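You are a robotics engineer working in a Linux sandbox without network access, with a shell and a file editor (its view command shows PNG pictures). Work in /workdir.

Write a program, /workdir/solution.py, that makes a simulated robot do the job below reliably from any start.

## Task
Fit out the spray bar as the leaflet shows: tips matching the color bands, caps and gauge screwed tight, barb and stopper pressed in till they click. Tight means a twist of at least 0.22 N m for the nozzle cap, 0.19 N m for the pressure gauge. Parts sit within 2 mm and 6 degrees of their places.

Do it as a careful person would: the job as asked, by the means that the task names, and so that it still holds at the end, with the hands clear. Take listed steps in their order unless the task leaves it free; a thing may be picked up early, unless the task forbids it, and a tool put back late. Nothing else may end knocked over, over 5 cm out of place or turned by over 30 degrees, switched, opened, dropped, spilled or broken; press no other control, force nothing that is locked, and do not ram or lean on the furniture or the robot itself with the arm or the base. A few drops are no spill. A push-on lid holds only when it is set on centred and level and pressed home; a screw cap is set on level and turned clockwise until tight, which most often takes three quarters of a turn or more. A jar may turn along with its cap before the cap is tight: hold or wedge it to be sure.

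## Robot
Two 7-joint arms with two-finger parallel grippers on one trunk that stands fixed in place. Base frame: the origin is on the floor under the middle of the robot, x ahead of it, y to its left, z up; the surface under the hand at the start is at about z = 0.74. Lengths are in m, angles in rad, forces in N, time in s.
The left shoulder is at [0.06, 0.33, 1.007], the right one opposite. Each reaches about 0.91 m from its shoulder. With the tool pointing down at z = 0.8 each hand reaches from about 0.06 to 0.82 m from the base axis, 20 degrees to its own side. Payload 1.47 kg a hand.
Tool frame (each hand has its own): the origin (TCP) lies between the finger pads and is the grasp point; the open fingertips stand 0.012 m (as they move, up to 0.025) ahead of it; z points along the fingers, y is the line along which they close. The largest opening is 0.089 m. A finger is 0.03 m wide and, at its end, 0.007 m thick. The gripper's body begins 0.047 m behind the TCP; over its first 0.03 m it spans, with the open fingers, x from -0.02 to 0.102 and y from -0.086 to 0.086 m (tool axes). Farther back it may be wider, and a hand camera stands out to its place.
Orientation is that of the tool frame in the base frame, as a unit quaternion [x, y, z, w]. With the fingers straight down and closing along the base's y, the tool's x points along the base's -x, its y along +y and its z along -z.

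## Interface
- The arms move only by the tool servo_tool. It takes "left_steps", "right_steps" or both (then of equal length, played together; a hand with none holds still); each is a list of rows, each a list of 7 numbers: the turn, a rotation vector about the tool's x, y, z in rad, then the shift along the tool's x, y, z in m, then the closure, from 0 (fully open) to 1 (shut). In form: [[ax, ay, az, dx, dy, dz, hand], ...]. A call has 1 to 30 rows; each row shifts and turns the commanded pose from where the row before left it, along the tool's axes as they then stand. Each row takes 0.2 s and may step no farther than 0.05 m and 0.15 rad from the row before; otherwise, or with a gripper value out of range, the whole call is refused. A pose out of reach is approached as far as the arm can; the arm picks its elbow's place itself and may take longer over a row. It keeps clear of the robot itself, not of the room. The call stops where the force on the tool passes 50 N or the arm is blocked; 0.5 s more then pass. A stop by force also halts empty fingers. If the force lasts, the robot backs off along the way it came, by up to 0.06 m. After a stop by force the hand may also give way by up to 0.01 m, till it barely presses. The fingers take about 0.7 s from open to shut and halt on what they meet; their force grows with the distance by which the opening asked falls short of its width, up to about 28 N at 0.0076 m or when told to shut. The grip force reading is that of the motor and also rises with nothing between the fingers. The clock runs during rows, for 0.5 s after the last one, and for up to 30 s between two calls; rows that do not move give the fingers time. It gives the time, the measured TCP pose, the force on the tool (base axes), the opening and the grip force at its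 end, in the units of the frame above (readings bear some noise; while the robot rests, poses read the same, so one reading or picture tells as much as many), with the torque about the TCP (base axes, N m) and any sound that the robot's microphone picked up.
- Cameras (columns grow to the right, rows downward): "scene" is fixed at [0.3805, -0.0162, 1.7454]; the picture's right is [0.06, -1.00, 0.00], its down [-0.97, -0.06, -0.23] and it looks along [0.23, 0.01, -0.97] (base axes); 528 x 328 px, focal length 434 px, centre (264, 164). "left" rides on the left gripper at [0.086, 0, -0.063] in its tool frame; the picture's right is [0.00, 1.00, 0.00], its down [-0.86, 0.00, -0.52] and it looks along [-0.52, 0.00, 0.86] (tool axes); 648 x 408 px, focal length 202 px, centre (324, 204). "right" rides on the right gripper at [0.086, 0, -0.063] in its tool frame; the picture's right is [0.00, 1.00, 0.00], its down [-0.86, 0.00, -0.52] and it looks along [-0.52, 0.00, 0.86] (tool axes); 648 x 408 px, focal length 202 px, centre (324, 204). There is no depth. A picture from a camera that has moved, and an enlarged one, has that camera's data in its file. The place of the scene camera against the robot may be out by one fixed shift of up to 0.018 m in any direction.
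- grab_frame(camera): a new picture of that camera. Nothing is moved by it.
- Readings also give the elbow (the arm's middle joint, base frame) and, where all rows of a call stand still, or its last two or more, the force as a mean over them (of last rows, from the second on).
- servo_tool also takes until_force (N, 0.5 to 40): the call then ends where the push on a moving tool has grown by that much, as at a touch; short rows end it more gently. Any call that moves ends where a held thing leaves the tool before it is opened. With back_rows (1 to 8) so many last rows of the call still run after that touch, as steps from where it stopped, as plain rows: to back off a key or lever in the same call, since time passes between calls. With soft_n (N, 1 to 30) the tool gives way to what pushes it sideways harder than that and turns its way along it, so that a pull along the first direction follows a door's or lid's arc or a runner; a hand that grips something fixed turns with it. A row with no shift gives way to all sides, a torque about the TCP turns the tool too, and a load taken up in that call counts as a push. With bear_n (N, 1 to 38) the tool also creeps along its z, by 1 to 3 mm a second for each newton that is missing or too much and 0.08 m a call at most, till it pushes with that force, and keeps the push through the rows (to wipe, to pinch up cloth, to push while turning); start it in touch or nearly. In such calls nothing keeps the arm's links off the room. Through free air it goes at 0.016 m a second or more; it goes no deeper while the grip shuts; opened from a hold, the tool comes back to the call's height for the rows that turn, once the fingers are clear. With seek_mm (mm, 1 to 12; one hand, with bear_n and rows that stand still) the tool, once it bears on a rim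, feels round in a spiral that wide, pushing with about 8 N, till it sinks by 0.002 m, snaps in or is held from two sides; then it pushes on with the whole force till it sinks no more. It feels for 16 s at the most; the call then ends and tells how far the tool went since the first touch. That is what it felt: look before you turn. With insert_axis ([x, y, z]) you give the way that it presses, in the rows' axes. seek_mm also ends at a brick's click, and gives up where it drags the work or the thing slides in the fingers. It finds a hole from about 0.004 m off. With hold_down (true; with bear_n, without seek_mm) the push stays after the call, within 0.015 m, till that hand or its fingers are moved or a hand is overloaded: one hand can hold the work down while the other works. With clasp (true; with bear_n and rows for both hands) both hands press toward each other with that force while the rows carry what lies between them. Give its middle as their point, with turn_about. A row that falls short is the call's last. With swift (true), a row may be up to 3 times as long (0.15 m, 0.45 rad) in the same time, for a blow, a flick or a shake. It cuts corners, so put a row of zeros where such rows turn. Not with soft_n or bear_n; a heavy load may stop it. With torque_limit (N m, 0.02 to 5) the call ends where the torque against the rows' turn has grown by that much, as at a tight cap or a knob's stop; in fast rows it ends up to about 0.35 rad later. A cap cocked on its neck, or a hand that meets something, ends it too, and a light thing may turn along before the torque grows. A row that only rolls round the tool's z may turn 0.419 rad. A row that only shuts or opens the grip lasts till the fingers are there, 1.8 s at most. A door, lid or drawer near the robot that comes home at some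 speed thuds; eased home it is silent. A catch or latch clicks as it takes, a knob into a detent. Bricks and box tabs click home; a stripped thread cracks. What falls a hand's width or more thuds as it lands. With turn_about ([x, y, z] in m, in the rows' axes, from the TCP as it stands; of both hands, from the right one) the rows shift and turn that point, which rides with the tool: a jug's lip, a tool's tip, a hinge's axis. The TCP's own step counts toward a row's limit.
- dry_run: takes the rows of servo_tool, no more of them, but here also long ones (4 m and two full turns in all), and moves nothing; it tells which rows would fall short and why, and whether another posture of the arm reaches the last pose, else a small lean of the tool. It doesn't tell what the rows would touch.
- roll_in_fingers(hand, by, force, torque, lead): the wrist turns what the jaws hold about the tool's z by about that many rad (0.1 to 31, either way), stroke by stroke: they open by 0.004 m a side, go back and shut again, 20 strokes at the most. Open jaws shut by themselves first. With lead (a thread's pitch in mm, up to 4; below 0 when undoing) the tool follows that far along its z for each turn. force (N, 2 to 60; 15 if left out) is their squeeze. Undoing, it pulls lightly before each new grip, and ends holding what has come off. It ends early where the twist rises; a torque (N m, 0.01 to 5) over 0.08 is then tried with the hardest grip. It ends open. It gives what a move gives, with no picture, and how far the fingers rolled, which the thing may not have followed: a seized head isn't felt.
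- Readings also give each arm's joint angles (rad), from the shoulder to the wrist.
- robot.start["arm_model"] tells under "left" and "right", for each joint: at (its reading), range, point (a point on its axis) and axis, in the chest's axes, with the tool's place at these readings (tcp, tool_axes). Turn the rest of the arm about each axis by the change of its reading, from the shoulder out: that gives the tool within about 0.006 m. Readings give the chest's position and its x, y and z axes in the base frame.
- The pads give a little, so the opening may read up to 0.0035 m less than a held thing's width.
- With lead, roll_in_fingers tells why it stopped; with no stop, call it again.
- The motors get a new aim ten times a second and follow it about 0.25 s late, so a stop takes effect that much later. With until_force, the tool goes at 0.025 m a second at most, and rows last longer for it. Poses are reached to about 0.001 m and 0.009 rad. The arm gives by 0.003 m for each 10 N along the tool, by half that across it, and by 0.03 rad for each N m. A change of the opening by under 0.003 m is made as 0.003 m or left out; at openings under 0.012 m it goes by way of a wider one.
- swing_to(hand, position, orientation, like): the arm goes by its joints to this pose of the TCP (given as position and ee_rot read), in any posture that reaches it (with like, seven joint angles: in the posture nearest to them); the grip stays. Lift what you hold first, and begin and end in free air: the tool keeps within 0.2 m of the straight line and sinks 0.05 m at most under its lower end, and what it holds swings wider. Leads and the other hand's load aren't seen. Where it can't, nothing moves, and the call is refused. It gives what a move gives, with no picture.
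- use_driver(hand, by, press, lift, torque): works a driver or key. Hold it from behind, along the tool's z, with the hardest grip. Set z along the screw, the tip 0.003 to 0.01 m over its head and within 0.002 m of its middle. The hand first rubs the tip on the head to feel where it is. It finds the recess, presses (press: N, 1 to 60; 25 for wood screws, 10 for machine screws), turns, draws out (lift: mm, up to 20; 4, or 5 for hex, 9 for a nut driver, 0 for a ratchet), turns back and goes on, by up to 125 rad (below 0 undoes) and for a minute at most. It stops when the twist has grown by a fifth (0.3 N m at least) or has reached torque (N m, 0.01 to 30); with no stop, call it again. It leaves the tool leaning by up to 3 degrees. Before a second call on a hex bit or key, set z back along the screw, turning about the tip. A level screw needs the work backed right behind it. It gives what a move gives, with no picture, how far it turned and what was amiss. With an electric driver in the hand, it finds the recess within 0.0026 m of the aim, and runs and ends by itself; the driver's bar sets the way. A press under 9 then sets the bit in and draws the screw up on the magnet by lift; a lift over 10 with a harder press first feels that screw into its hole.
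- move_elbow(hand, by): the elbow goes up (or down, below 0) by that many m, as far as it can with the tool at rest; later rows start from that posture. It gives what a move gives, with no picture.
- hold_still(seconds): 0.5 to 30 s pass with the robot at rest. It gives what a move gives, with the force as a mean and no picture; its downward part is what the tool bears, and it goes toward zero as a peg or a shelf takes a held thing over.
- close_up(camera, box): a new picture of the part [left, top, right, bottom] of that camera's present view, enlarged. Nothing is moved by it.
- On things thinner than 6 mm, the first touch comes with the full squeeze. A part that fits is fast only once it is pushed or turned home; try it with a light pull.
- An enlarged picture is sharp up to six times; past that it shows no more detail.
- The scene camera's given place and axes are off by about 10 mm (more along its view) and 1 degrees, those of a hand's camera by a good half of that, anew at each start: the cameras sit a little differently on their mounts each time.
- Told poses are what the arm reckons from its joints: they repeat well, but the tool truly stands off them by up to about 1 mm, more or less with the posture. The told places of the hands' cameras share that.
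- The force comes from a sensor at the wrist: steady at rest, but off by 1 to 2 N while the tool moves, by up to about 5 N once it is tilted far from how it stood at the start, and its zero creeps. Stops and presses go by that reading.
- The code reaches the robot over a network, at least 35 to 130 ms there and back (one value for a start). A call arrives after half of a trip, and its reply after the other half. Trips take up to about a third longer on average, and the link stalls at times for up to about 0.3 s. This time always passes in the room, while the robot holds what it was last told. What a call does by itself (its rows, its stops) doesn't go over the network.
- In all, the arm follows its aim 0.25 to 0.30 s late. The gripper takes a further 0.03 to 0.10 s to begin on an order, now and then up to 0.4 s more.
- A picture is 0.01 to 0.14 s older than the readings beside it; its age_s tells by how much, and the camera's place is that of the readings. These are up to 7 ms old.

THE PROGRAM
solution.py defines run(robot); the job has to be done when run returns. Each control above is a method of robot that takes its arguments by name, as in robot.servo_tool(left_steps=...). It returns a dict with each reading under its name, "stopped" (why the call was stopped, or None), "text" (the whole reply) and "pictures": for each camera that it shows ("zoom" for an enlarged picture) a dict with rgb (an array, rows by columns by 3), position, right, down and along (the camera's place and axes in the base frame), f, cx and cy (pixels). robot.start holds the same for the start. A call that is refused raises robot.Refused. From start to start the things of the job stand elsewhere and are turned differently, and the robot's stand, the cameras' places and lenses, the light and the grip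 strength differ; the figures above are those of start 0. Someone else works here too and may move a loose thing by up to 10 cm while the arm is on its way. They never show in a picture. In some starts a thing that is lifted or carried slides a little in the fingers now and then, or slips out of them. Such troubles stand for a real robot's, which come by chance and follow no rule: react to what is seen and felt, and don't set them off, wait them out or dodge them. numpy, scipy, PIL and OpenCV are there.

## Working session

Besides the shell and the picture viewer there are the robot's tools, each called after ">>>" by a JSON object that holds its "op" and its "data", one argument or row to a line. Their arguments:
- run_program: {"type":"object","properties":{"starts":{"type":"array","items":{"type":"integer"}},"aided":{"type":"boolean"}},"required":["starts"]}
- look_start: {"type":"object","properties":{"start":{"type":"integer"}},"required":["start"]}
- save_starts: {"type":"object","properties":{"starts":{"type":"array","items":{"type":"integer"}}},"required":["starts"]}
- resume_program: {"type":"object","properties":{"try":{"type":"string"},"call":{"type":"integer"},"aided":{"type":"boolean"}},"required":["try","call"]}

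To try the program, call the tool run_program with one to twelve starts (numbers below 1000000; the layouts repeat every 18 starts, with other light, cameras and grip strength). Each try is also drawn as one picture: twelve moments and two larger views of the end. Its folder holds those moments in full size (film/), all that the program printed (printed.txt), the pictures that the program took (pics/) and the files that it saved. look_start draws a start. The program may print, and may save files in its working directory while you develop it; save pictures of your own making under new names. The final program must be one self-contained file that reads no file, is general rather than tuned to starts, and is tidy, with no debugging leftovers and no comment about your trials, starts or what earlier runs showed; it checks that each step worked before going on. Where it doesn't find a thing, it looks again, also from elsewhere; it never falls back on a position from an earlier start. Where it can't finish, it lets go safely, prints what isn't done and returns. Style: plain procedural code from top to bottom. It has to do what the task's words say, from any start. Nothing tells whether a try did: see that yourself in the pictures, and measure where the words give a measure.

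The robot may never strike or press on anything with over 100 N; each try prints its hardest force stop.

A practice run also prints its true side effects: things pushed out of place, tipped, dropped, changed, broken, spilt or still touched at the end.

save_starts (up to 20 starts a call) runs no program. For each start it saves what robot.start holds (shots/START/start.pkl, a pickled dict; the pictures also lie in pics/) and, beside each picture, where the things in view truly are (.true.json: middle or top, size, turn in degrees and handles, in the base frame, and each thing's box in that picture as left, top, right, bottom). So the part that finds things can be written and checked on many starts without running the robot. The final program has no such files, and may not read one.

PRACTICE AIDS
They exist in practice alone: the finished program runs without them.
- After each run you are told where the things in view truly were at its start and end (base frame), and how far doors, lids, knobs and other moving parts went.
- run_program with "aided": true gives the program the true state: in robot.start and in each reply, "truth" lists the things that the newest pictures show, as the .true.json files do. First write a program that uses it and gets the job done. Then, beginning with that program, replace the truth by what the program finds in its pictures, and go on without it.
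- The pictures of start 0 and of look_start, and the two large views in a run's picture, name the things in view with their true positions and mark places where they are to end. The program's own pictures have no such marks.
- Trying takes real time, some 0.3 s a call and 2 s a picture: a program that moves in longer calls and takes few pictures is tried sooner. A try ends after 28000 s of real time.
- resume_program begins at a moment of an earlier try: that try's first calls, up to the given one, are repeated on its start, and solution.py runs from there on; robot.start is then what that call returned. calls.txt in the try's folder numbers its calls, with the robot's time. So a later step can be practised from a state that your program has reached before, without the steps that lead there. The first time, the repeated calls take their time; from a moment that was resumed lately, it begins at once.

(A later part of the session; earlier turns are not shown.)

>>> {"op": "run_program", "data": {
  "starts": [0,1,2,3,5,7,8,9,11,12,28,31]
}}

```text
start 0: the program ran to its end; ended at 822 s after 435 calls; force stops 0; side effects: none; picture: runs/022_start0/film.png
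truly, at the start (base frame, m): tip strainer middle [0.646, 0.282, 0.753], turned 162.0 degrees; tip gasket middle [0.59, 0.32, 0.757], turned -90.0 degrees; green spray tip middle [0.619, 0.116, 0.75], turned -31.0 degrees; tip strainer middle [0.475, 0.124, 0.753], turned 178.0 degrees; tip gasket middle [0.59, 0.27, 0.757], turned -90.0 degrees; yellow spray tip middle [0.655, -0.155, 0.75], turned -9.0 degrees; tip strainer middle [0.589, -0.012, 0.753], turned 110.0 degrees; tip gasket middle [0.59, 0.22, 0.757], turned -90.0 degrees; blue spray tip middle [0.609, -0.277, 0.75], turned -86.0 degrees; tip strainer middle [0.393, 0.159, 0.753], turned 21.0 degrees; tip gasket middle [0.59, 0.17, 0.757], turned -90.0 degrees; red spray tip middle [0.551, 0.058, 0.75], turned 166.0 degrees; nozzle cap middle [0.575, -0.066, 0.749], turned -137.0 degrees; nozzle cap middle [0.66, 0.033, 0.749], turned -124.0 degrees; nozzle cap middle [0.74, -0.181, 0.749], turned -105.0 degrees; nozzle cap middle [0.414, -0.31, 0.749], turned 156.0 degrees
truly, at the end (base frame, m): tip strainer middle [0.646, 0.282, 0.753], turned 162.0 degrees; tip gasket middle [0.59, 0.32, 0.757], turned -90.0 degrees; green spray tip middle [0.7, 0.09, 0.827], turned -44.0 degrees; tip strainer middle [0.475, 0.124, 0.753], turned 178.0 degrees; tip gasket middle [0.59, 0.27, 0.757], turned -90.0 degrees; yellow spray tip middle [0.655, -0.155, 0.75], turned -9.0 degrees; tip strainer middle [0.7, 0.09, 0.8], turned 111.0 degrees; tip gasket middle [0.699, 0.09, 0.815], turned -115.0 degrees; blue spray tip middle [0.609, -0.277, 0.75], turned -86.0 degrees; tip strainer middle [0.393, 0.159, 0.753], turned 21.0 degrees; tip gasket middle [0.59, 0.17, 0.757], turned -90.0 degrees; red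 spray tip middle [0.551, 0.058, 0.75], turned 166.0 degrees; nozzle cap middle [0.7, 0.09, 0.816], turned -139.0 degrees; nozzle cap middle [0.66, 0.033, 0.749], turned -124.0 degrees; nozzle cap middle [0.74, -0.181, 0.749], turned -105.0 degrees; nozzle cap middle [0.414, -0.31, 0.749], turned 156.0 degrees
 125 77 TROUBLE the right arm stopped on its way: stopped in row 4 (right hand): the held thing left the tool; the commanded pose is now the measured

start 1: the program ran to its end; ended at 60 s after 34 calls; force stops 0; side effects: none; picture: runs/022_start1/film.png
truly, at the start (base frame, m): tip strainer middle [0.46, 0.206, 0.753], turned -135.0 degrees; tip gasket middle [0.59, 0.27, 0.757], turned -90.0 degrees; green spray tip middle [0.668, -0.299, 0.75], turned 133.0 degrees; tip strainer middle [0.455, 0.393, 0.753], turned -94.0 degrees; tip gasket middle [0.59, 0.22, 0.757], turned -90.0 degrees; yellow spray tip middle [0.596, -0.002, 0.75], turned -78.0 degrees; tip strainer middle [0.443, 0.025, 0.753], turned -95.0 degrees; tip gasket middle [0.587, 0.145, 0.748], turned -94.0 degrees; blue spray tip middle [0.485, 0.022, 0.75], turned 100.0 degrees; tip strainer middle [0.603, -0.179, 0.753], turned 138.0 degrees; tip gasket middle [0.59, 0.12, 0.757], turned -90.0 degrees; red spray tip middle [0.627, -0.284, 0.75], turned -70.0 degrees; nozzle cap middle [0.735, -0.22, 0.749], turned -162.0 degrees; nozzle cap middle [0.67, 0.281, 0.749], turned 33.0 degrees; nozzle cap middle [0.38, -0.194, 0.749], turned -102.0 degrees; nozzle cap middle [0.47, -0.055, 0.749], turned -165.0 degrees
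truly, at the end (base frame, m): tip strainer middle [0.46, 0.206, 0.753], turned -135.0 degrees; tip gasket middle [0.59, 0.27, 0.757], turned -90.0 degrees; green spray tip middle [0.668, -0.299, 0.75], turned 133.0 degrees; tip strainer middle [0.455, 0.393, 0.753], turned -94.0 degrees; tip gasket middle [0.59, 0.22, 0.757], turned -90.0 degrees; yellow spray tip middle [0.596, -0.002, 0.75], turned -78.0 degrees; tip strainer middle [0.443, 0.025, 0.753], turned -95.0 degrees; tip gasket middle [0.587, 0.145, 0.748], turned -94.0 degrees; blue spray tip middle [0.485, 0.022, 0.75], turned 100.0 degrees; tip strainer middle [0.603, -0.179, 0.753], turned 138.0 degrees; tip gasket middle [0.59, 0.12, 0.757], turned -90.0 degrees; red spray tip middle [0.627, -0.284, 0.75], turned -70.0 degrees; nozzle cap middle [0.735, -0.22, 0.749], turned -162.0 degrees; nozzle cap middle [0.67, 0.281, 0.749], turned 33.0 degrees; nozzle cap middle [0.38, -0.194, 0.749], turned -102.0 degrees; nozzle cap middle [0.47, -0.055, 0.749], turned -165.0 degrees
solution.py:1727: RuntimeWarning: invalid value encountered in arccos
  note("PLAN", kind, middle(part)[:2] / MM, round(np.degrees(np.arccos(part["axes"][2, 2]))), "relay" * ("rest" in plan), hand, plan["cost"], np.degrees([plan["pick"][1], plan["pick"][2], plan["put"][1], plan["put"][2]]), plan["grip"].get("lowest", 0) / MM, plan["grip"].get("ahead", 0) / MM, plan["grip"].get("cover", 0.0))
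^
  File "solution.py", line 1802, in do_the_job
    fit_part(kind, port)
    ~~~~~~~~^^^^^^^^^^^^
  File "solution.py", line 1743, in fit_part
    bring(kind, port)
    ~~~~~^^^^^^^^^^^^
  File "solution.py", line 1727, in bring
    note("PLAN", kind, middle(part)[:2] / MM, round(np.degrees(np.arccos(part["axes"][2, 2]))), "relay" * ("rest" in plan), hand, plan["cost"], np.degrees([plan["pick"][1], plan["pick"][2], plan["put"][1], plan["put"][2]]), plan["grip"].get("lowest", 0) / MM, plan["grip"].get("ahead", 0) / MM, plan["grip"].get("cover", 0.0))
                                              ~~~~~^^^^^^^^^^^^^^^^^^^^^^^^^^^^^^^^^^^^^^^^^^^
ValueError: cannot convert float NaN to integer

start 2: the program ran to its end; ended at 750 s after 420 calls; force stops 0; side effects: none; picture: runs/022_start2/film.png
truly, at the start (base frame, m): tip strainer middle [0.428, -0.003, 0.753], turned -140.0 degrees; tip gasket middle [0.64, 0.22, 0.757], turned -90.0 degrees; green spray tip middle [0.595, -0.093, 0.75], turned 56.0 degrees; tip strainer middle [0.603, 0.133, 0.753], turned -91.0 degrees; tip gasket middle [0.64, 0.17, 0.757], turned -90.0 degrees; yellow spray tip middle [0.609, 0.343, 0.75], turned 11.0 degrees; tip strainer middle [0.498, 0.175, 0.753], turned -131.0 degrees; tip gasket middle [0.64, 0.12, 0.757], turned -90.0 degrees; blue spray tip middle [0.607, -0.015, 0.75], turned -178.0 degrees; tip strainer middle [0.769, 0.184, 0.753], turned 23.0 degrees; tip gasket middle [0.64, 0.07, 0.757], turned -90.0 degrees; red spray tip middle [0.646, -0.075, 0.75], turned 79.0 degrees; nozzle cap middle [0.519, -0.2, 0.749], turned -18.0 degrees; nozzle cap middle [0.689, -0.276, 0.749], turned -79.0 degrees; nozzle cap middle [0.617,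 -0.227, 0.749], turned -43.0 degrees; nozzle cap middle [0.48, -0.388, 0.749], turned 149.0 degrees
truly, at the end (base frame, m): tip strainer middle [0.75, -0.235, 0.8], turned 108.0 degrees; tip gasket middle [0.64, 0.22, 0.757], turned -90.0 degrees; green spray tip middle [0.595, -0.093, 0.75], turned 56.0 degrees; tip strainer middle [0.603, 0.133, 0.753], turned -91.0 degrees; tip gasket middle [0.64, 0.17, 0.757], turned -90.0 degrees; yellow spray tip middle [0.609, 0.343, 0.75], turned 11.0 degrees; tip strainer middle [0.498, 0.175, 0.753], turned -131.0 degrees; tip gasket middle [0.64, 0.12, 0.757], turned -90.0 degrees; blue spray tip middle [0.607, -0.015, 0.75], turned -178.0 degrees; tip strainer middle [0.47, 0.079, 0.753], turned 133.0 degrees; tip gasket middle [0.751, -0.235, 0.815], turned -108.0 degrees; red spray tip middle [0.75, -0.235, 0.827], turned 68.0 degrees; nozzle cap middle [0.519, -0.2, 0.749], turned -18.0 degrees; nozzle cap middle [0.75, -0.235, 0.816], turned -69.0 degrees; nozzle cap middle [0.617, -0.227, 0.749], turned -43.0 degrees; nozzle cap middle [0.48, -0.388, 0.749], turned 149.0 degrees

start 3: the program ran to its end; ended at 684 s after 373 calls; force stops 0; side effects: none; picture: runs/022_start3/film.png
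truly, at the start (base frame, m): tip strainer middle [0.44, 0.059, 0.753], turned 179.0 degrees; tip gasket middle [0.59, 0.12, 0.757], turned -90.0 degrees; green spray tip middle [0.635, -0.416, 0.75], turned -43.0 degrees; tip strainer middle [0.58, -0.141, 0.753], turned 83.0 degrees; tip gasket middle [0.595, 0.087, 0.748], turned -89.0 degrees; yellow spray tip middle [0.37, -0.054, 0.75], turned 148.0 degrees; tip strainer middle [0.649, -0.216, 0.753], turned 147.0 degrees; tip gasket middle [0.59, 0.02, 0.757], turned -90.0 degrees; blue spray tip middle [0.662, -0.124, 0.75], turned 64.0 degrees; tip strainer middle [0.437, -0.361, 0.753], turned -60.0 degrees; tip gasket middle [0.591, -0.043, 0.753], turned -102.0 degrees; red spray tip middle [0.449, -0.178, 0.75], turned 133.0 degrees; nozzle cap middle [0.732, 0.137, 0.749], turned 24.0 degrees; nozzle cap middle [0.657, -0.363, 0.749], turned -63.0 degrees; nozzle cap middle [0.678, -0.519, 0.749], turned -93.0 degrees; nozzle cap middle [0.519, -0.175, 0.749], turned -166.0 degrees
truly, at the end (base frame, m): tip strainer middle [0.44, 0.059, 0.753], turned 179.0 degrees; tip gasket middle [0.59, 0.12, 0.757], turned -90.0 degrees; green spray tip middle [0.635, -0.416, 0.75], turned -43.0 degrees; tip strainer middle [0.7, -0.335, 0.8], turned 120.0 degrees; tip gasket middle [0.701, -0.335, 0.815], turned 180.0 degrees; yellow spray tip middle [0.37, -0.054, 0.75], turned 148.0 degrees; tip strainer middle [0.649, -0.216, 0.753], turned 147.0 degrees; tip gasket middle [0.59, 0.02, 0.757], turned -90.0 degrees; blue spray tip middle [0.662, -0.124, 0.75], turned 64.0 degrees; tip strainer middle [0.437, -0.361, 0.753], turned -60.0 degrees; tip gasket middle [0.591, -0.043, 0.753], turned -102.0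 degrees; red spray tip middle [0.7, -0.335, 0.827], turned 2.0 degrees; nozzle cap middle [0.732, 0.137, 0.749], turned 24.0 degrees; nozzle cap middle [0.657, -0.363, 0.749], turned -63.0 degrees; nozzle cap middle [0.7, -0.335, 0.816], turned -75.0 degrees; nozzle cap middle [0.519, -0.175, 0.749], turned -166.0 degrees

start 5: the program ran to its end; ended at 163 s after 100 calls; force stops 0; side effects: none; picture: runs/022_start5/film.png
truly, at the start (base frame, m): tip strainer middle [0.668, 0.366, 0.753], turned 147.0 degrees; tip gasket middle [0.59, 0.27, 0.757], turned -90.0 degrees; green spray tip middle [0.582, -0.401, 0.75], turned -69.0 degrees; tip strainer middle [0.728, 0.152, 0.753], turned 110.0 degrees; tip gasket middle [0.596, 0.235, 0.748], turned -94.0 degrees; yellow spray tip middle [0.415, 0.085, 0.75], turned 106.0 degrees; tip strainer middle [0.441, 0.013, 0.753], turned -180.0 degrees; tip gasket middle [0.587, 0.153, 0.748], turned -91.0 degrees; blue spray tip middle [0.628, 0.048, 0.75], turned 49.0 degrees; tip strainer middle [0.49, -0.215, 0.753], turned 66.0 degrees; tip gasket middle [0.59, 0.12, 0.757], turned -90.0 degrees; red spray tip middle [0.557, -0.076, 0.75], turned -49.0 degrees; nozzle cap middle [0.574, -0.023, 0.749], turned -113.0 degrees; nozzle cap middle [0.704, -0.312, 0.749], turned -140.0 degrees; nozzle cap middle [0.497, -0.111, 0.749], turned 109.0 degrees; nozzle cap middle [0.502, -0.05, 0.749], turned 109.0 degrees
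truly, at the end (base frame, m): tip strainer middle [0.668, 0.366, 0.753], turned 147.0 degrees; tip gasket middle [0.59, 0.27, 0.757], turned -90.0 degrees; green spray tip middle [0.582, -0.401, 0.75], turned -69.0 degrees; tip strainer middle [0.728, 0.152, 0.753], turned 110.0 degrees; tip gasket middle [0.596, 0.235, 0.748], turned -94.0 degrees; yellow spray tip middle [0.415, 0.085, 0.75], turned 106.0 degrees; tip strainer middle [0.441, 0.013, 0.753], turned -180.0 degrees; tip gasket middle [0.587, 0.153, 0.748], turned -91.0 degrees; blue spray tip middle [0.628, 0.048, 0.75], turned 49.0 degrees; tip strainer middle [0.7, -0.185, 0.8], turned -37.0 degrees; tip gasket middle [0.7, -0.185, 0.816], turned -100.0 degrees; red spray tip middle [0.557, -0.076, 0.75], turned -49.0 degrees; nozzle cap middle [0.574, -0.023, 0.749], turned -113.0 degrees; nozzle cap middle [0.704, -0.312, 0.749], turned -140.0 degrees; nozzle cap middle [0.497, -0.111, 0.749], turned 109.0 degrees; nozzle cap middle [0.502, -0.05, 0.749], turned 109.0 degrees
solution.py:1727: RuntimeWarning: invalid value encountered in arccos
  note("PLAN", kind, middle(part)[:2] / MM, round(np.degrees(np.arccos(part["axes"][2, 2]))), "relay" * ("rest" in plan), hand, plan["cost"], np.degrees([plan["pick"][1], plan["pick"][2], plan["put"][1], plan["put"][2]]), plan["grip"].get("lowest", 0) / MM, plan["grip"].get("ahead", 0) / MM, plan["grip"].get("cover", 0.0))
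^
  File "solution.py", line 1802, in do_the_job
    fit_part(kind, port)
    ~~~~~~~~^^^^^^^^^^^^
  File "solution.py", line 1743, in fit_part
    bring(kind, port)
    ~~~~~^^^^^^^^^^^^
  File "solution.py", line 1727, in bring
    note("PLAN", kind, middle(part)[:2] / MM, round(np.degrees(np.arccos(part["axes"][2, 2]))), "relay" * ("rest" in plan), hand, plan["cost"], np.degrees([plan["pick"][1], plan["pick"][2], plan["put"][1], plan["put"][2]]), plan["grip"].get("lowest", 0) / MM, plan["grip"].get("ahead", 0) / MM, plan["grip"].get("cover", 0.0))
                                              ~~~~~^^^^^^^^^^^^^^^^^^^^^^^^^^^^^^^^^^^^^^^^^^^
ValueError: cannot convert float NaN to integer

start 7: the program ran to its end; ended at 652 s after 367 calls; force stops 0; side effects: none; picture: runs/022_start7/film.png
truly, at the start (base frame, m): tip strainer middle [0.381, 0.036, 0.753], turned 125.0 degrees; tip gasket middle [0.596, 0.333, 0.753], turned -75.0 degrees; green spray tip middle [0.46, -0.103, 0.75], turned -15.0 degrees; tip strainer middle [0.586, 0.395, 0.753], turned 31.0 degrees; tip gasket middle [0.59, 0.27, 0.757], turned -90.0 degrees; yellow spray tip middle [0.562, 0.107, 0.75], turned 58.0 degrees; tip strainer middle [0.369, -0.012, 0.753], turned -134.0 degrees; tip gasket middle [0.59, 0.22, 0.757], turned -90.0 degrees; blue spray tip middle [0.608, 0.091, 0.75], turned 65.0 degrees; tip strainer middle [0.45, 0.37, 0.753], turned -83.0 degrees; tip gasket middle [0.59, 0.17, 0.757], turned -90.0 degrees; red spray tip middle [0.589, -0.046, 0.75], turned 106.0 degrees; nozzle cap middle [0.666, 0.249, 0.749], turned -136.0 degrees; nozzle cap middle [0.531, -0.004, 0.749], turned -172.0 degrees; nozzle cap middle [0.626,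 -0.291, 0.749], turned -164.0 degrees; nozzle cap middle [0.648, -0.024, 0.749], turned -46.0 degrees
truly, at the end (base frame, m): tip strainer middle [0.381, 0.036, 0.753], turned 125.0 degrees; tip gasket middle [0.7, 0.09, 0.815], turned -179.0 degrees; green spray tip middle [0.7, 0.09, 0.827], turned 11.0 degrees; tip strainer middle [0.586, 0.395, 0.753], turned 31.0 degrees; tip gasket middle [0.59, 0.27, 0.757], turned -90.0 degrees; yellow spray tip middle [0.562, 0.107, 0.75], turned 58.0 degrees; tip strainer middle [0.7, 0.09, 0.8], turned -55.0 degrees; tip gasket middle [0.59, 0.22, 0.757], turned -90.0 degrees; blue spray tip middle [0.608, 0.091, 0.75], turned 65.0 degrees; tip strainer middle [0.45, 0.37, 0.753], turned -83.0 degrees; tip gasket middle [0.59, 0.17, 0.757], turned -90.0 degrees; red spray tip middle [0.589, -0.046, 0.75], turned 106.0 degrees; nozzle cap middle [0.7, 0.09, 0.816], turned -146.0 degrees; nozzle cap middle [0.531, -0.004, 0.749], turned -172.0 degrees; nozzle cap middle [0.626, -0.291, 0.749], turned -164.0 degrees; nozzle cap middle [0.648, -0.024, 0.749], turned -46.0 degrees

start 8: the program ran to its end; ended at 815 s after 475 calls; force stops 0; side effects: none; picture: runs/022_start8/film.png
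truly, at the start (base frame, m): tip strainer middle [0.47, 0.239, 0.753], turned 96.0 degrees; tip gasket middle [0.64, 0.27, 0.757], turned -90.0 degrees; green spray tip middle [0.472, 0.113, 0.75], turned 144.0 degrees; tip strainer middle [0.665, -0.031, 0.753], turned -53.0 degrees; tip gasket middle [0.64, 0.22, 0.757], turned -90.0 degrees; yellow spray tip middle [0.512, 0.059, 0.75], turned -19.0 degrees; tip strainer middle [0.797, -0.01, 0.753], turned 180.0 degrees; tip gasket middle [0.64, 0.17, 0.757], turned -90.0 degrees; blue spray tip middle [0.621, -0.093, 0.75], turned 109.0 degrees; tip strainer middle [0.705, -0.128, 0.753], turned -31.0 degrees; tip gasket middle [0.64, 0.12, 0.757], turned -90.0 degrees; red spray tip middle [0.385, 0.096, 0.75], turned 26.0 degrees; nozzle cap middle [0.689, 0.04, 0.749], turned -127.0 degrees; nozzle cap middle [0.716, -0.019, 0.749], turned 95.0 degrees; nozzle cap middle [0.644, -0.265, 0.749], turned -51.0 degrees; nozzle cap middle [0.627, 0.028, 0.749], turned -59.0 degrees
truly, at the end (base frame, m): tip strainer middle [0.47, 0.239, 0.753], turned 96.0 degrees; tip gasket middle [0.64, 0.27, 0.757], turned -90.0 degrees; green spray tip middle [0.472, 0.113, 0.75], turned 144.0 degrees; tip strainer middle [0.665, -0.031, 0.753], turned -53.0 degrees; tip gasket middle [0.64, 0.22, 0.757], turned -90.0 degrees; yellow spray tip middle [0.512, 0.059, 0.75], turned -19.0 degrees; tip strainer middle [0.75, -0.185, 0.8], turned -177.0 degrees; tip gasket middle [0.64, 0.17, 0.757], turned -90.0 degrees; blue spray tip middle [0.621, -0.093, 0.75], turned 109.0 degrees; tip strainer middle [0.705, -0.128, 0.753], turned -31.0 degrees; tip gasket middle [0.75, -0.185, 0.815], turned -122.0 degrees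; red spray tip middle [0.75, -0.185, 0.827], turned 32.0 degrees; nozzle cap middle [0.689, 0.04, 0.749], turned -127.0 degrees; nozzle cap middle [0.716, -0.019, 0.749], turned 95.0 degrees; nozzle cap middle [0.75, -0.185, 0.816], turned -53.0 degrees; nozzle cap middle [0.627, 0.028, 0.749], turned -59.0 degrees

start 9: the program ran to its end; ended at 158 s after 92 calls; force stops 0; side effects: none; picture: runs/022_start9/film.png
truly, at the start (base frame, m): tip strainer middle [0.546, -0.047, 0.753], turned 143.0 degrees; tip gasket middle [0.59, 0.27, 0.757], turned -90.0 degrees; green spray tip middle [0.619, -0.069, 0.75], turned 53.0 degrees; tip strainer middle [0.48, 0.1, 0.753], turned -104.0 degrees; tip gasket middle [0.59, 0.22, 0.757], turned -90.0 degrees; yellow spray tip middle [0.536, 0.361, 0.75], turned -79.0 degrees; tip strainer middle [0.627, -0.206, 0.753], turned 100.0 degrees; tip gasket middle [0.588, 0.157, 0.753], turned -78.0 degrees; blue spray tip middle [0.4, -0.357, 0.75], turned -108.0 degrees; tip strainer middle [0.624, 0.356, 0.753], turned -111.0 degrees; tip gasket middle [0.59, 0.12, 0.757], turned -90.0 degrees; red spray tip middle [0.431, -0.307, 0.75], turned 128.0 degrees; nozzle cap middle [0.793, 0.169, 0.749], turned -136.0 degrees; nozzle cap middle [0.418, 0.033, 0.749], turned -7.0 degrees; nozzle cap middle [0.754, -0.299, 0.749], turned -146.0 degrees; nozzle cap middle [0.431, -0.044, 0.749], turned 32.0 degrees
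truly, at the end (base frame, m): tip strainer middle [0.546, -0.047, 0.753], turned 143.0 degrees; tip gasket middle [0.59, 0.27, 0.757], turned -90.0 degrees; green spray tip middle [0.619, -0.069, 0.75], turned 53.0 degrees; tip strainer middle [0.7, -0.185, 0.8], turned -139.0 degrees; tip gasket middle [0.59, 0.22, 0.757], turned -90.0 degrees; yellow spray tip middle [0.536, 0.361, 0.75], turned -79.0 degrees; tip strainer middle [0.627, -0.206, 0.753], turned 100.0 degrees; tip gasket middle [0.701, -0.185, 0.815], turned -147.0 degrees; blue spray tip middle [0.4, -0.357, 0.75], turned -108.0 degrees; tip strainer middle [0.624, 0.356, 0.753], turned -111.0 degrees; tip gasket middle [0.59, 0.12, 0.757], turned -90.0 degrees; red spray tip middle [0.431, -0.307, 0.75], turned 128.0 degrees; nozzle cap middle [0.793, 0.169, 0.749], turned -136.0 degrees; nozzle cap middle [0.418, 0.033, 0.749], turned -7.0 degrees; nozzle cap middle [0.754, -0.299, 0.749], turned -146.0 degrees; nozzle cap middle [0.431, -0.044, 0.749], turned 32.0 degrees
solution.py:1727: RuntimeWarning: invalid value encountered in arccos
  note("PLAN", kind, middle(part)[:2] / MM, round(np.degrees(np.arccos(part["axes"][2, 2]))), "relay" * ("rest" in plan), hand, plan["cost"], np.degrees([plan["pick"][1], plan["pick"][2], plan["put"][1], plan["put"][2]]), plan["grip"].get("lowest", 0) / MM, plan["grip"].get("ahead", 0) / MM, plan["grip"].get("cover", 0.0))
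^
  File "solution.py", line 1802, in do_the_job
    fit_part(kind, port)
    ~~~~~~~~^^^^^^^^^^^^
  File "solution.py", line 1743, in fit_part
    bring(kind, port)
    ~~~~~^^^^^^^^^^^^
  File "solution.py", line 1727, in bring
    note("PLAN", kind, middle(part)[:2] / MM, round(np.degrees(np.arccos(part["axes"][2, 2]))), "relay" * ("rest" in plan), hand, plan["cost"], np.degrees([plan["pick"][1], plan["pick"][2], plan["put"][1], plan["put"][2]]), plan["grip"].get("lowest", 0) / MM, plan["grip"].get("ahead", 0) / MM, plan["grip"].get("cover", 0.0))
                                              ~~~~~^^^^^^^^^^^^^^^^^^^^^^^^^^^^^^^^^^^^^^^^^^^
ValueError: cannot convert float NaN to integer

start 11: the program ran to its end; ended at 272 s after 164 calls; force stops 0; side effects: none; picture: runs/022_start11/film.png
truly, at the start (base frame, m): tip strainer middle [0.795, 0.074, 0.753], turned 107.0 degrees; tip gasket middle [0.59, 0.32, 0.757], turned -90.0 degrees; green spray tip middle [0.64, 0.248, 0.75], turned 41.0 degrees; tip strainer middle [0.367, 0.166, 0.753], turned 13.0 degrees; tip gasket middle [0.586, 0.293, 0.748], turned -82.0 degrees; yellow spray tip middle [0.361, 0.075, 0.75], turned 153.0 degrees; tip strainer middle [0.401, 0.292, 0.753], turned -95.0 degrees; tip gasket middle [0.598, 0.236, 0.748], turned -97.0 degrees; blue spray tip middle [0.495, -0.032, 0.75], turned -100.0 degrees; tip strainer middle [0.646, 0.185, 0.753], turned -36.0 degrees; tip gasket middle [0.59, 0.17, 0.757], turned -90.0 degrees; red spray tip middle [0.621, -0.021, 0.75], turned -172.0 degrees; nozzle cap middle [0.574, -0.115, 0.749], turned 80.0 degrees; nozzle cap middle [0.628, -0.226, 0.749], turned -103.0 degrees; nozzle cap middle [0.616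, -0.365, 0.749], turned 129.0 degrees; nozzle cap middle [0.613, -0.285, 0.749], turned -100.0 degrees
truly, at the end (base frame, m): tip strainer middle [0.795, 0.074, 0.753], turned 107.0 degrees; tip gasket middle [0.59, 0.32, 0.757], turned -90.0 degrees; green spray tip middle [0.7, 0.09, 0.827], turned 29.0 degrees; tip strainer middle [0.7, 0.09, 0.8], turned -19.0 degrees; tip gasket middle [0.7, 0.09, 0.815], turned -21.0 degrees; yellow spray tip middle [0.361, 0.075, 0.75], turned 153.0 degrees; tip strainer middle [0.401, 0.292, 0.753], turned -95.0 degrees; tip gasket middle [0.598, 0.236, 0.748], turned -97.0 degrees; blue spray tip middle [0.495, -0.032, 0.75], turned -100.0 degrees; tip strainer middle [0.646, 0.185, 0.753], turned -36.0 degrees; tip gasket middle [0.59, 0.17, 0.757], turned -90.0 degrees; red spray tip middle [0.621, -0.021, 0.75], turned -172.0 degrees; nozzle cap middle [0.574, -0.115, 0.749], turned 80.0 degrees; nozzle cap middle [0.7, 0.09, 0.816], turned -86.0 degrees; nozzle cap middle [0.616, -0.365, 0.749], turned 129.0 degrees; nozzle cap middle [0.613, -0.285, 0.749], turned -100.0 degrees
solution.py:1727: RuntimeWarning: invalid value encountered in arccos
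  note("PLAN", kind, middle(part)[:2] / MM, round(np.degrees(np.arccos(part["axes"][2, 2]))), "relay" * ("rest" in plan), hand, plan["cost"], np.degrees([plan["pick"][1], plan["pick"][2], plan["put"][1], plan["put"][2]]), plan["grip"].get("lowest", 0) / MM, plan["grip"].get("ahead", 0) / MM, plan["grip"].get("cover", 0.0))
^
  File "solution.py", line 1802, in do_the_job
    fit_part(kind, port)
    ~~~~~~~~^^^^^^^^^^^^
  File "solution.py", line 1743, in fit_part
    bring(kind, port)
    ~~~~~^^^^^^^^^^^^
  File "solution.py", line 1727, in bring
    note("PLAN", kind, middle(part)[:2] / MM, round(np.degrees(np.arccos(part["axes"][2, 2]))), "relay" * ("rest" in plan), hand, plan["cost"], np.degrees([plan["pick"][1], plan["pick"][2], plan["put"][1], plan["put"][2]]), plan["grip"].get("lowest", 0) / MM, plan["grip"].get("ahead", 0) / MM, plan["grip"].get("cover", 0.0))
                                              ~~~~~^^^^^^^^^^^^^^^^^^^^^^^^^^^^^^^^^^^^^^^^^^^
ValueError: cannot convert float NaN to integer

start 12: the program ran to its end; ended at 158 s after 102 calls; force stops 0; side effects: none; picture: runs/022_start12/film.png
truly, at the start (base frame, m): tip strainer middle [0.768, 0.416, 0.753], turned -150.0 degrees; tip gasket middle [0.69, 0.32, 0.757], turned -89.0 degrees; green spray tip middle [0.606, 0.069, 0.75], turned -104.0 degrees; tip strainer middle [0.763, 0.288, 0.753], turned -106.0 degrees; tip gasket middle [0.69, 0.27, 0.757], turned -90.0 degrees; yellow spray tip middle [0.779, 0.062, 0.75], turned 36.0 degrees; tip strainer middle [0.672, 0.06, 0.753], turned -120.0 degrees; tip gasket middle [0.69, 0.22, 0.757], turned -90.0 degrees; blue spray tip middle [0.445, -0.189, 0.75], turned 155.0 degrees; tip strainer middle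 [0.737, 0.369, 0.753], turned -34.0 degrees; tip gasket middle [0.69, 0.17, 0.757], turned -90.0 degrees; red spray tip middle [0.618, -0.067, 0.75], turned 141.0 degrees; nozzle cap middle [0.713, -0.219, 0.749], turned -31.0 degrees; nozzle cap middle [0.446, 0.164, 0.749], turned 85.0 degrees; nozzle cap middle [0.49, -0.069, 0.749], turned -76.0 degrees; nozzle cap middle [0.702, -0.049, 0.749], turned 153.0 degrees
truly, at the end (base frame, m): tip strainer middle [0.8, 0.09, 0.8], turned 178.0 degrees; tip gasket middle [0.69, 0.32, 0.757], turned -89.0 degrees; green spray tip middle [0.606, 0.069, 0.75], turned -104.0 degrees; tip strainer middle [0.763, 0.288, 0.753], turned -106.0 degrees; tip gasket middle [0.8, 0.09, 0.815], turned -99.0 degrees; yellow spray tip middle [0.779, 0.062, 0.75], turned 36.0 degrees; tip strainer middle [0.672, 0.06, 0.753], turned -120.0 degrees; tip gasket middle [0.69, 0.22, 0.757], turned -90.0 degrees; blue spray tip middle [0.445, -0.189, 0.75], turned 155.0 degrees; tip strainer middle [0.737, 0.369, 0.753], turned -34.0 degrees; tip gasket middle [0.69, 0.17, 0.757], turned -90.0 degrees; red spray tip middle [0.618, -0.067, 0.75], turned 141.0 degrees; nozzle cap middle [0.713, -0.219, 0.749], turned -31.0 degrees; nozzle cap middle [0.446, 0.164, 0.749], turned 85.0 degrees; nozzle cap middle [0.49, -0.069, 0.749], turned -76.0 degrees; nozzle cap middle [0.702, -0.049, 0.749], turned 153.0 degrees
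solution.py:1727: RuntimeWarning: invalid value encountered in arccos
  note("PLAN", kind, middle(part)[:2] / MM, round(np.degrees(np.arccos(part["axes"][2, 2]))), "relay" * ("rest" in plan), hand, plan["cost"], np.degrees([plan["pick"][1], plan["pick"][2], plan["put"][1], plan["put"][2]]), plan["grip"].get("lowest", 0) / MM, plan["grip"].get("ahead", 0) / MM, plan["grip"].get("cover", 0.0))
^
  File "solution.py", line 1802, in do_the_job
    fit_part(kind, port)
    ~~~~~~~~^^^^^^^^^^^^
  File "solution.py", line 1743, in fit_part
    bring(kind, port)
    ~~~~~^^^^^^^^^^^^
  File "solution.py", line 1727, in bring
    note("PLAN", kind, middle(part)[:2] / MM, round(np.degrees(np.arccos(part["axes"][2, 2]))), "relay" * ("rest" in plan), hand, plan["cost"], np.degrees([plan["pick"][1], plan["pick"][2], plan["put"][1], plan["put"][2]]), plan["grip"].get("lowest", 0) / MM, plan["grip"].get("ahead", 0) / MM, plan["grip"].get("cover", 0.0))
                                              ~~~~~^^^^^^^^^^^^^^^^^^^^^^^^^^^^^^^^^^^^^^^^^^^
ValueError: cannot convert float NaN to integer

start 28: the program ran to its end; ended at 277 s after 164 calls; force stops 0; side effects: none; picture: runs/022_start28/film.png
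truly, at the start (base frame, m): tip strainer middle [0.551, 0.333, 0.753], turned 106.0 degrees; tip gasket middle [0.598, 0.255, 0.748], turned -88.0 degrees; green spray tip middle [0.771, -0.232, 0.75], turned -117.0 degrees; tip strainer middle [0.609, 0.003, 0.753], turned 103.0 degrees; tip gasket middle [0.59, 0.22, 0.757], turned -90.0 degrees; yellow spray tip middle [0.454, 0.009, 0.75], turned -177.0 degrees; tip strainer middle [0.654, 0.266, 0.753], turned 97.0 degrees; tip gasket middle [0.59, 0.17, 0.757], turned -90.0 degrees; blue spray tip middle [0.483, 0.05, 0.75], turned -93.0 degrees; tip strainer middle [0.367, 0.176, 0.753], turned -9.0 degrees; tip gasket middle [0.59, 0.12, 0.757], turned -90.0 degrees; red spray tip middle [0.601, -0.345, 0.75], turned 144.0 degrees; nozzle cap middle [0.653, -0.096, 0.749], turned 166.0 degrees; nozzle cap middle [0.429, -0.312, 0.749], turned -1.0 degrees; nozzle cap middle [0.392, -0.215, 0.749], turned -109.0 degrees; nozzle cap middle [0.604, -0.203, 0.749], turned -68.0 degrees
truly, at the end (base frame, m): tip strainer middle [0.551, 0.333, 0.753], turned 106.0 degrees; tip gasket middle [0.598, 0.255, 0.748], turned -88.0 degrees; green spray tip middle [0.771, -0.232, 0.75], turned -117.0 degrees; tip strainer middle [0.609, 0.003, 0.753], turned 103.0 degrees; tip gasket middle [0.7, -0.185, 0.815], turned -131.0 degrees; yellow spray tip middle [0.454, 0.009, 0.75], turned -177.0 degrees; tip strainer middle [0.7, -0.185, 0.8], turned 46.0 degrees; tip gasket middle [0.59, 0.17, 0.757], turned -90.0 degrees; blue spray tip middle [0.483, 0.05, 0.75], turned -93.0 degrees; tip strainer middle [0.367, 0.176, 0.753], turned -9.0 degrees; tip gasket middle [0.59, 0.12, 0.757], turned -90.0 degrees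; red spray tip middle [0.7, -0.185, 0.827], turned 103.0 degrees; nozzle cap middle [0.653, -0.096, 0.749], turned 166.0 degrees; nozzle cap middle [0.444, -0.215, 0.749], turned 0.0 degrees; nozzle cap middle [0.392, -0.215, 0.749], turned -109.0 degrees; nozzle cap middle [0.604, -0.203, 0.749], turned -68.0 degrees
 227 136 TROUBLE the cap is not where it was seen [0.5, -0.3, 0.8]
solution.py:1727: RuntimeWarning: invalid value encountered in arccos
  note("PLAN", kind, middle(part)[:2] / MM, round(np.degrees(np.arccos(part["axes"][2, 2]))), "relay" * ("rest" in plan), hand, plan["cost"], np.degrees([plan["pick"][1], plan["pick"][2], plan["put"][1], plan["put"][2]]), plan["grip"].get("lowest", 0) / MM, plan["grip"].get("ahead", 0) / MM, plan["grip"].get("cover", 0.0))
^
  File "solution.py", line 1802, in do_the_job
    fit_part(kind, port)
    ~~~~~~~~^^^^^^^^^^^^
  File "solution.py", line 1743, in fit_part
    bring(kind, port)
    ~~~~~^^^^^^^^^^^^
  File "solution.py", line 1727, in bring
    note("PLAN", kind, middle(part)[:2] / MM, round(np.degrees(np.arccos(part["axes"][2, 2]))), "relay" * ("rest" in plan), hand, plan["cost"], np.degrees([plan["pick"][1], plan["pick"][2], plan["put"][1], plan["put"][2]]), plan["grip"].get("lowest", 0) / MM, plan["grip"].get("ahead", 0) / MM, plan["grip"].get("cover", 0.0))
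                                              ~~~~~^^^^^^^^^^^^^^^^^^^^^^^^^^^^^^^^^^^^^^^^^^^
ValueError: cannot convert float NaN to integer

start 31: the program ran to its end; ended at 246 s after 149 calls; force stops 0; side effects: none; picture: runs/022_start31/film.png
truly, at the start (base frame, m): tip strainer middle [0.51, 0.1, 0.753], turned 54.0 degrees; tip gasket middle [0.689, 0.207, 0.753], turned -86.0 degrees; green spray tip middle [0.524, -0.115, 0.75], turned -122.0 degrees; tip strainer middle [0.63, 0.02, 0.753], turned -141.0 degrees; tip gasket middle [0.69, 0.17, 0.757], turned -90.0 degrees; yellow spray tip middle [0.74, 0.128, 0.75], turned 48.0 degrees; tip strainer middle [0.729, -0.075, 0.753], turned 151.0 degrees; tip gasket middle [0.69, 0.12, 0.757], turned -90.0 degrees; blue spray tip middle [0.562, 0.016, 0.75], turned 85.0 degrees; tip strainer middle [0.556, 0.096, 0.753], turned 13.0 degrees; tip gasket middle [0.69, 0.07, 0.757], turned -90.0 degrees; red spray tip middle [0.419, 0.165, 0.75], turned -114.0 degrees; nozzle cap middle [0.698, -0.012, 0.749], turned -77.0 degrees; nozzle cap middle [0.549, -0.317, 0.749], turned 45.0 degrees; nozzle cap middle [0.639, -0.194, 0.749], turned 168.0 degrees; nozzle cap middle [0.505, -0.199, 0.749], turned 149.0 degrees
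truly, at the end (base frame, m): tip strainer middle [0.51, 0.1, 0.753], turned 54.0 degrees; tip gasket middle [0.801, -0.235, 0.815], turned -170.0 degrees; green spray tip middle [0.524, -0.115, 0.75], turned -122.0 degrees; tip strainer middle [0.8, -0.235, 0.8], turned -156.0 degrees; tip gasket middle [0.69, 0.17, 0.757], turned -90.0 degrees; yellow spray tip middle [0.74, 0.128, 0.75], turned 48.0 degrees; tip strainer middle [0.729, -0.075, 0.753], turned 151.0 degrees; tip gasket middle [0.69, 0.12, 0.757], turned -90.0 degrees; blue spray tip middle [0.562, 0.016, 0.75], turned 85.0 degrees; tip strainer middle [0.556, 0.096, 0.753], turned 13.0 degrees; tip gasket middle [0.69, 0.07, 0.757], turned -90.0 degrees; red spray tip middle [0.8, -0.235, 0.827], turned -156.0 degrees; nozzle cap middle [0.698, -0.012, 0.749], turned -77.0 degrees; nozzle cap middle [0.549, -0.317, 0.749], turned 45.0 degrees; nozzle cap middle [0.639, -0.194, 0.749], turned 168.0 degrees; nozzle cap middle [0.505, -0.199, 0.749], turned 149.0 degrees
solution.py:1727: RuntimeWarning: invalid value encountered in arccos
  note("PLAN", kind, middle(part)[:2] / MM, round(np.degrees(np.arccos(part["axes"][2, 2]))), "relay" * ("rest" in plan), hand, plan["cost"], np.degrees([plan["pick"][1], plan["pick"][2], plan["put"][1], plan["put"][2]]), plan["grip"].get("lowest", 0) / MM, plan["grip"].get("ahead", 0) / MM, plan["grip"].get("cover", 0.0))
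^
  File "solution.py", line 1802, in do_the_job
    fit_part(kind, port)
    ~~~~~~~~^^^^^^^^^^^^
  File "solution.py", line 1743, in fit_part
    bring(kind, port)
    ~~~~~^^^^^^^^^^^^
  File "solution.py", line 1727, in bring
    note("PLAN", kind, middle(part)[:2] / MM, round(np.degrees(np.arccos(part["axes"][2, 2]))), "relay" * ("rest" in plan), hand, plan["cost"], np.degrees([plan["pick"][1], plan["pick"][2], plan["put"][1], plan["put"][2]]), plan["grip"].get("lowest", 0) / MM, plan["grip"].get("ahead", 0) / MM, plan["grip"].get("cover", 0.0))
                                              ~~~~~^^^^^^^^^^^^^^^^^^^^^^^^^^^^^^^^^^^^^^^^^^^
ValueError: cannot convert float NaN to integer
```

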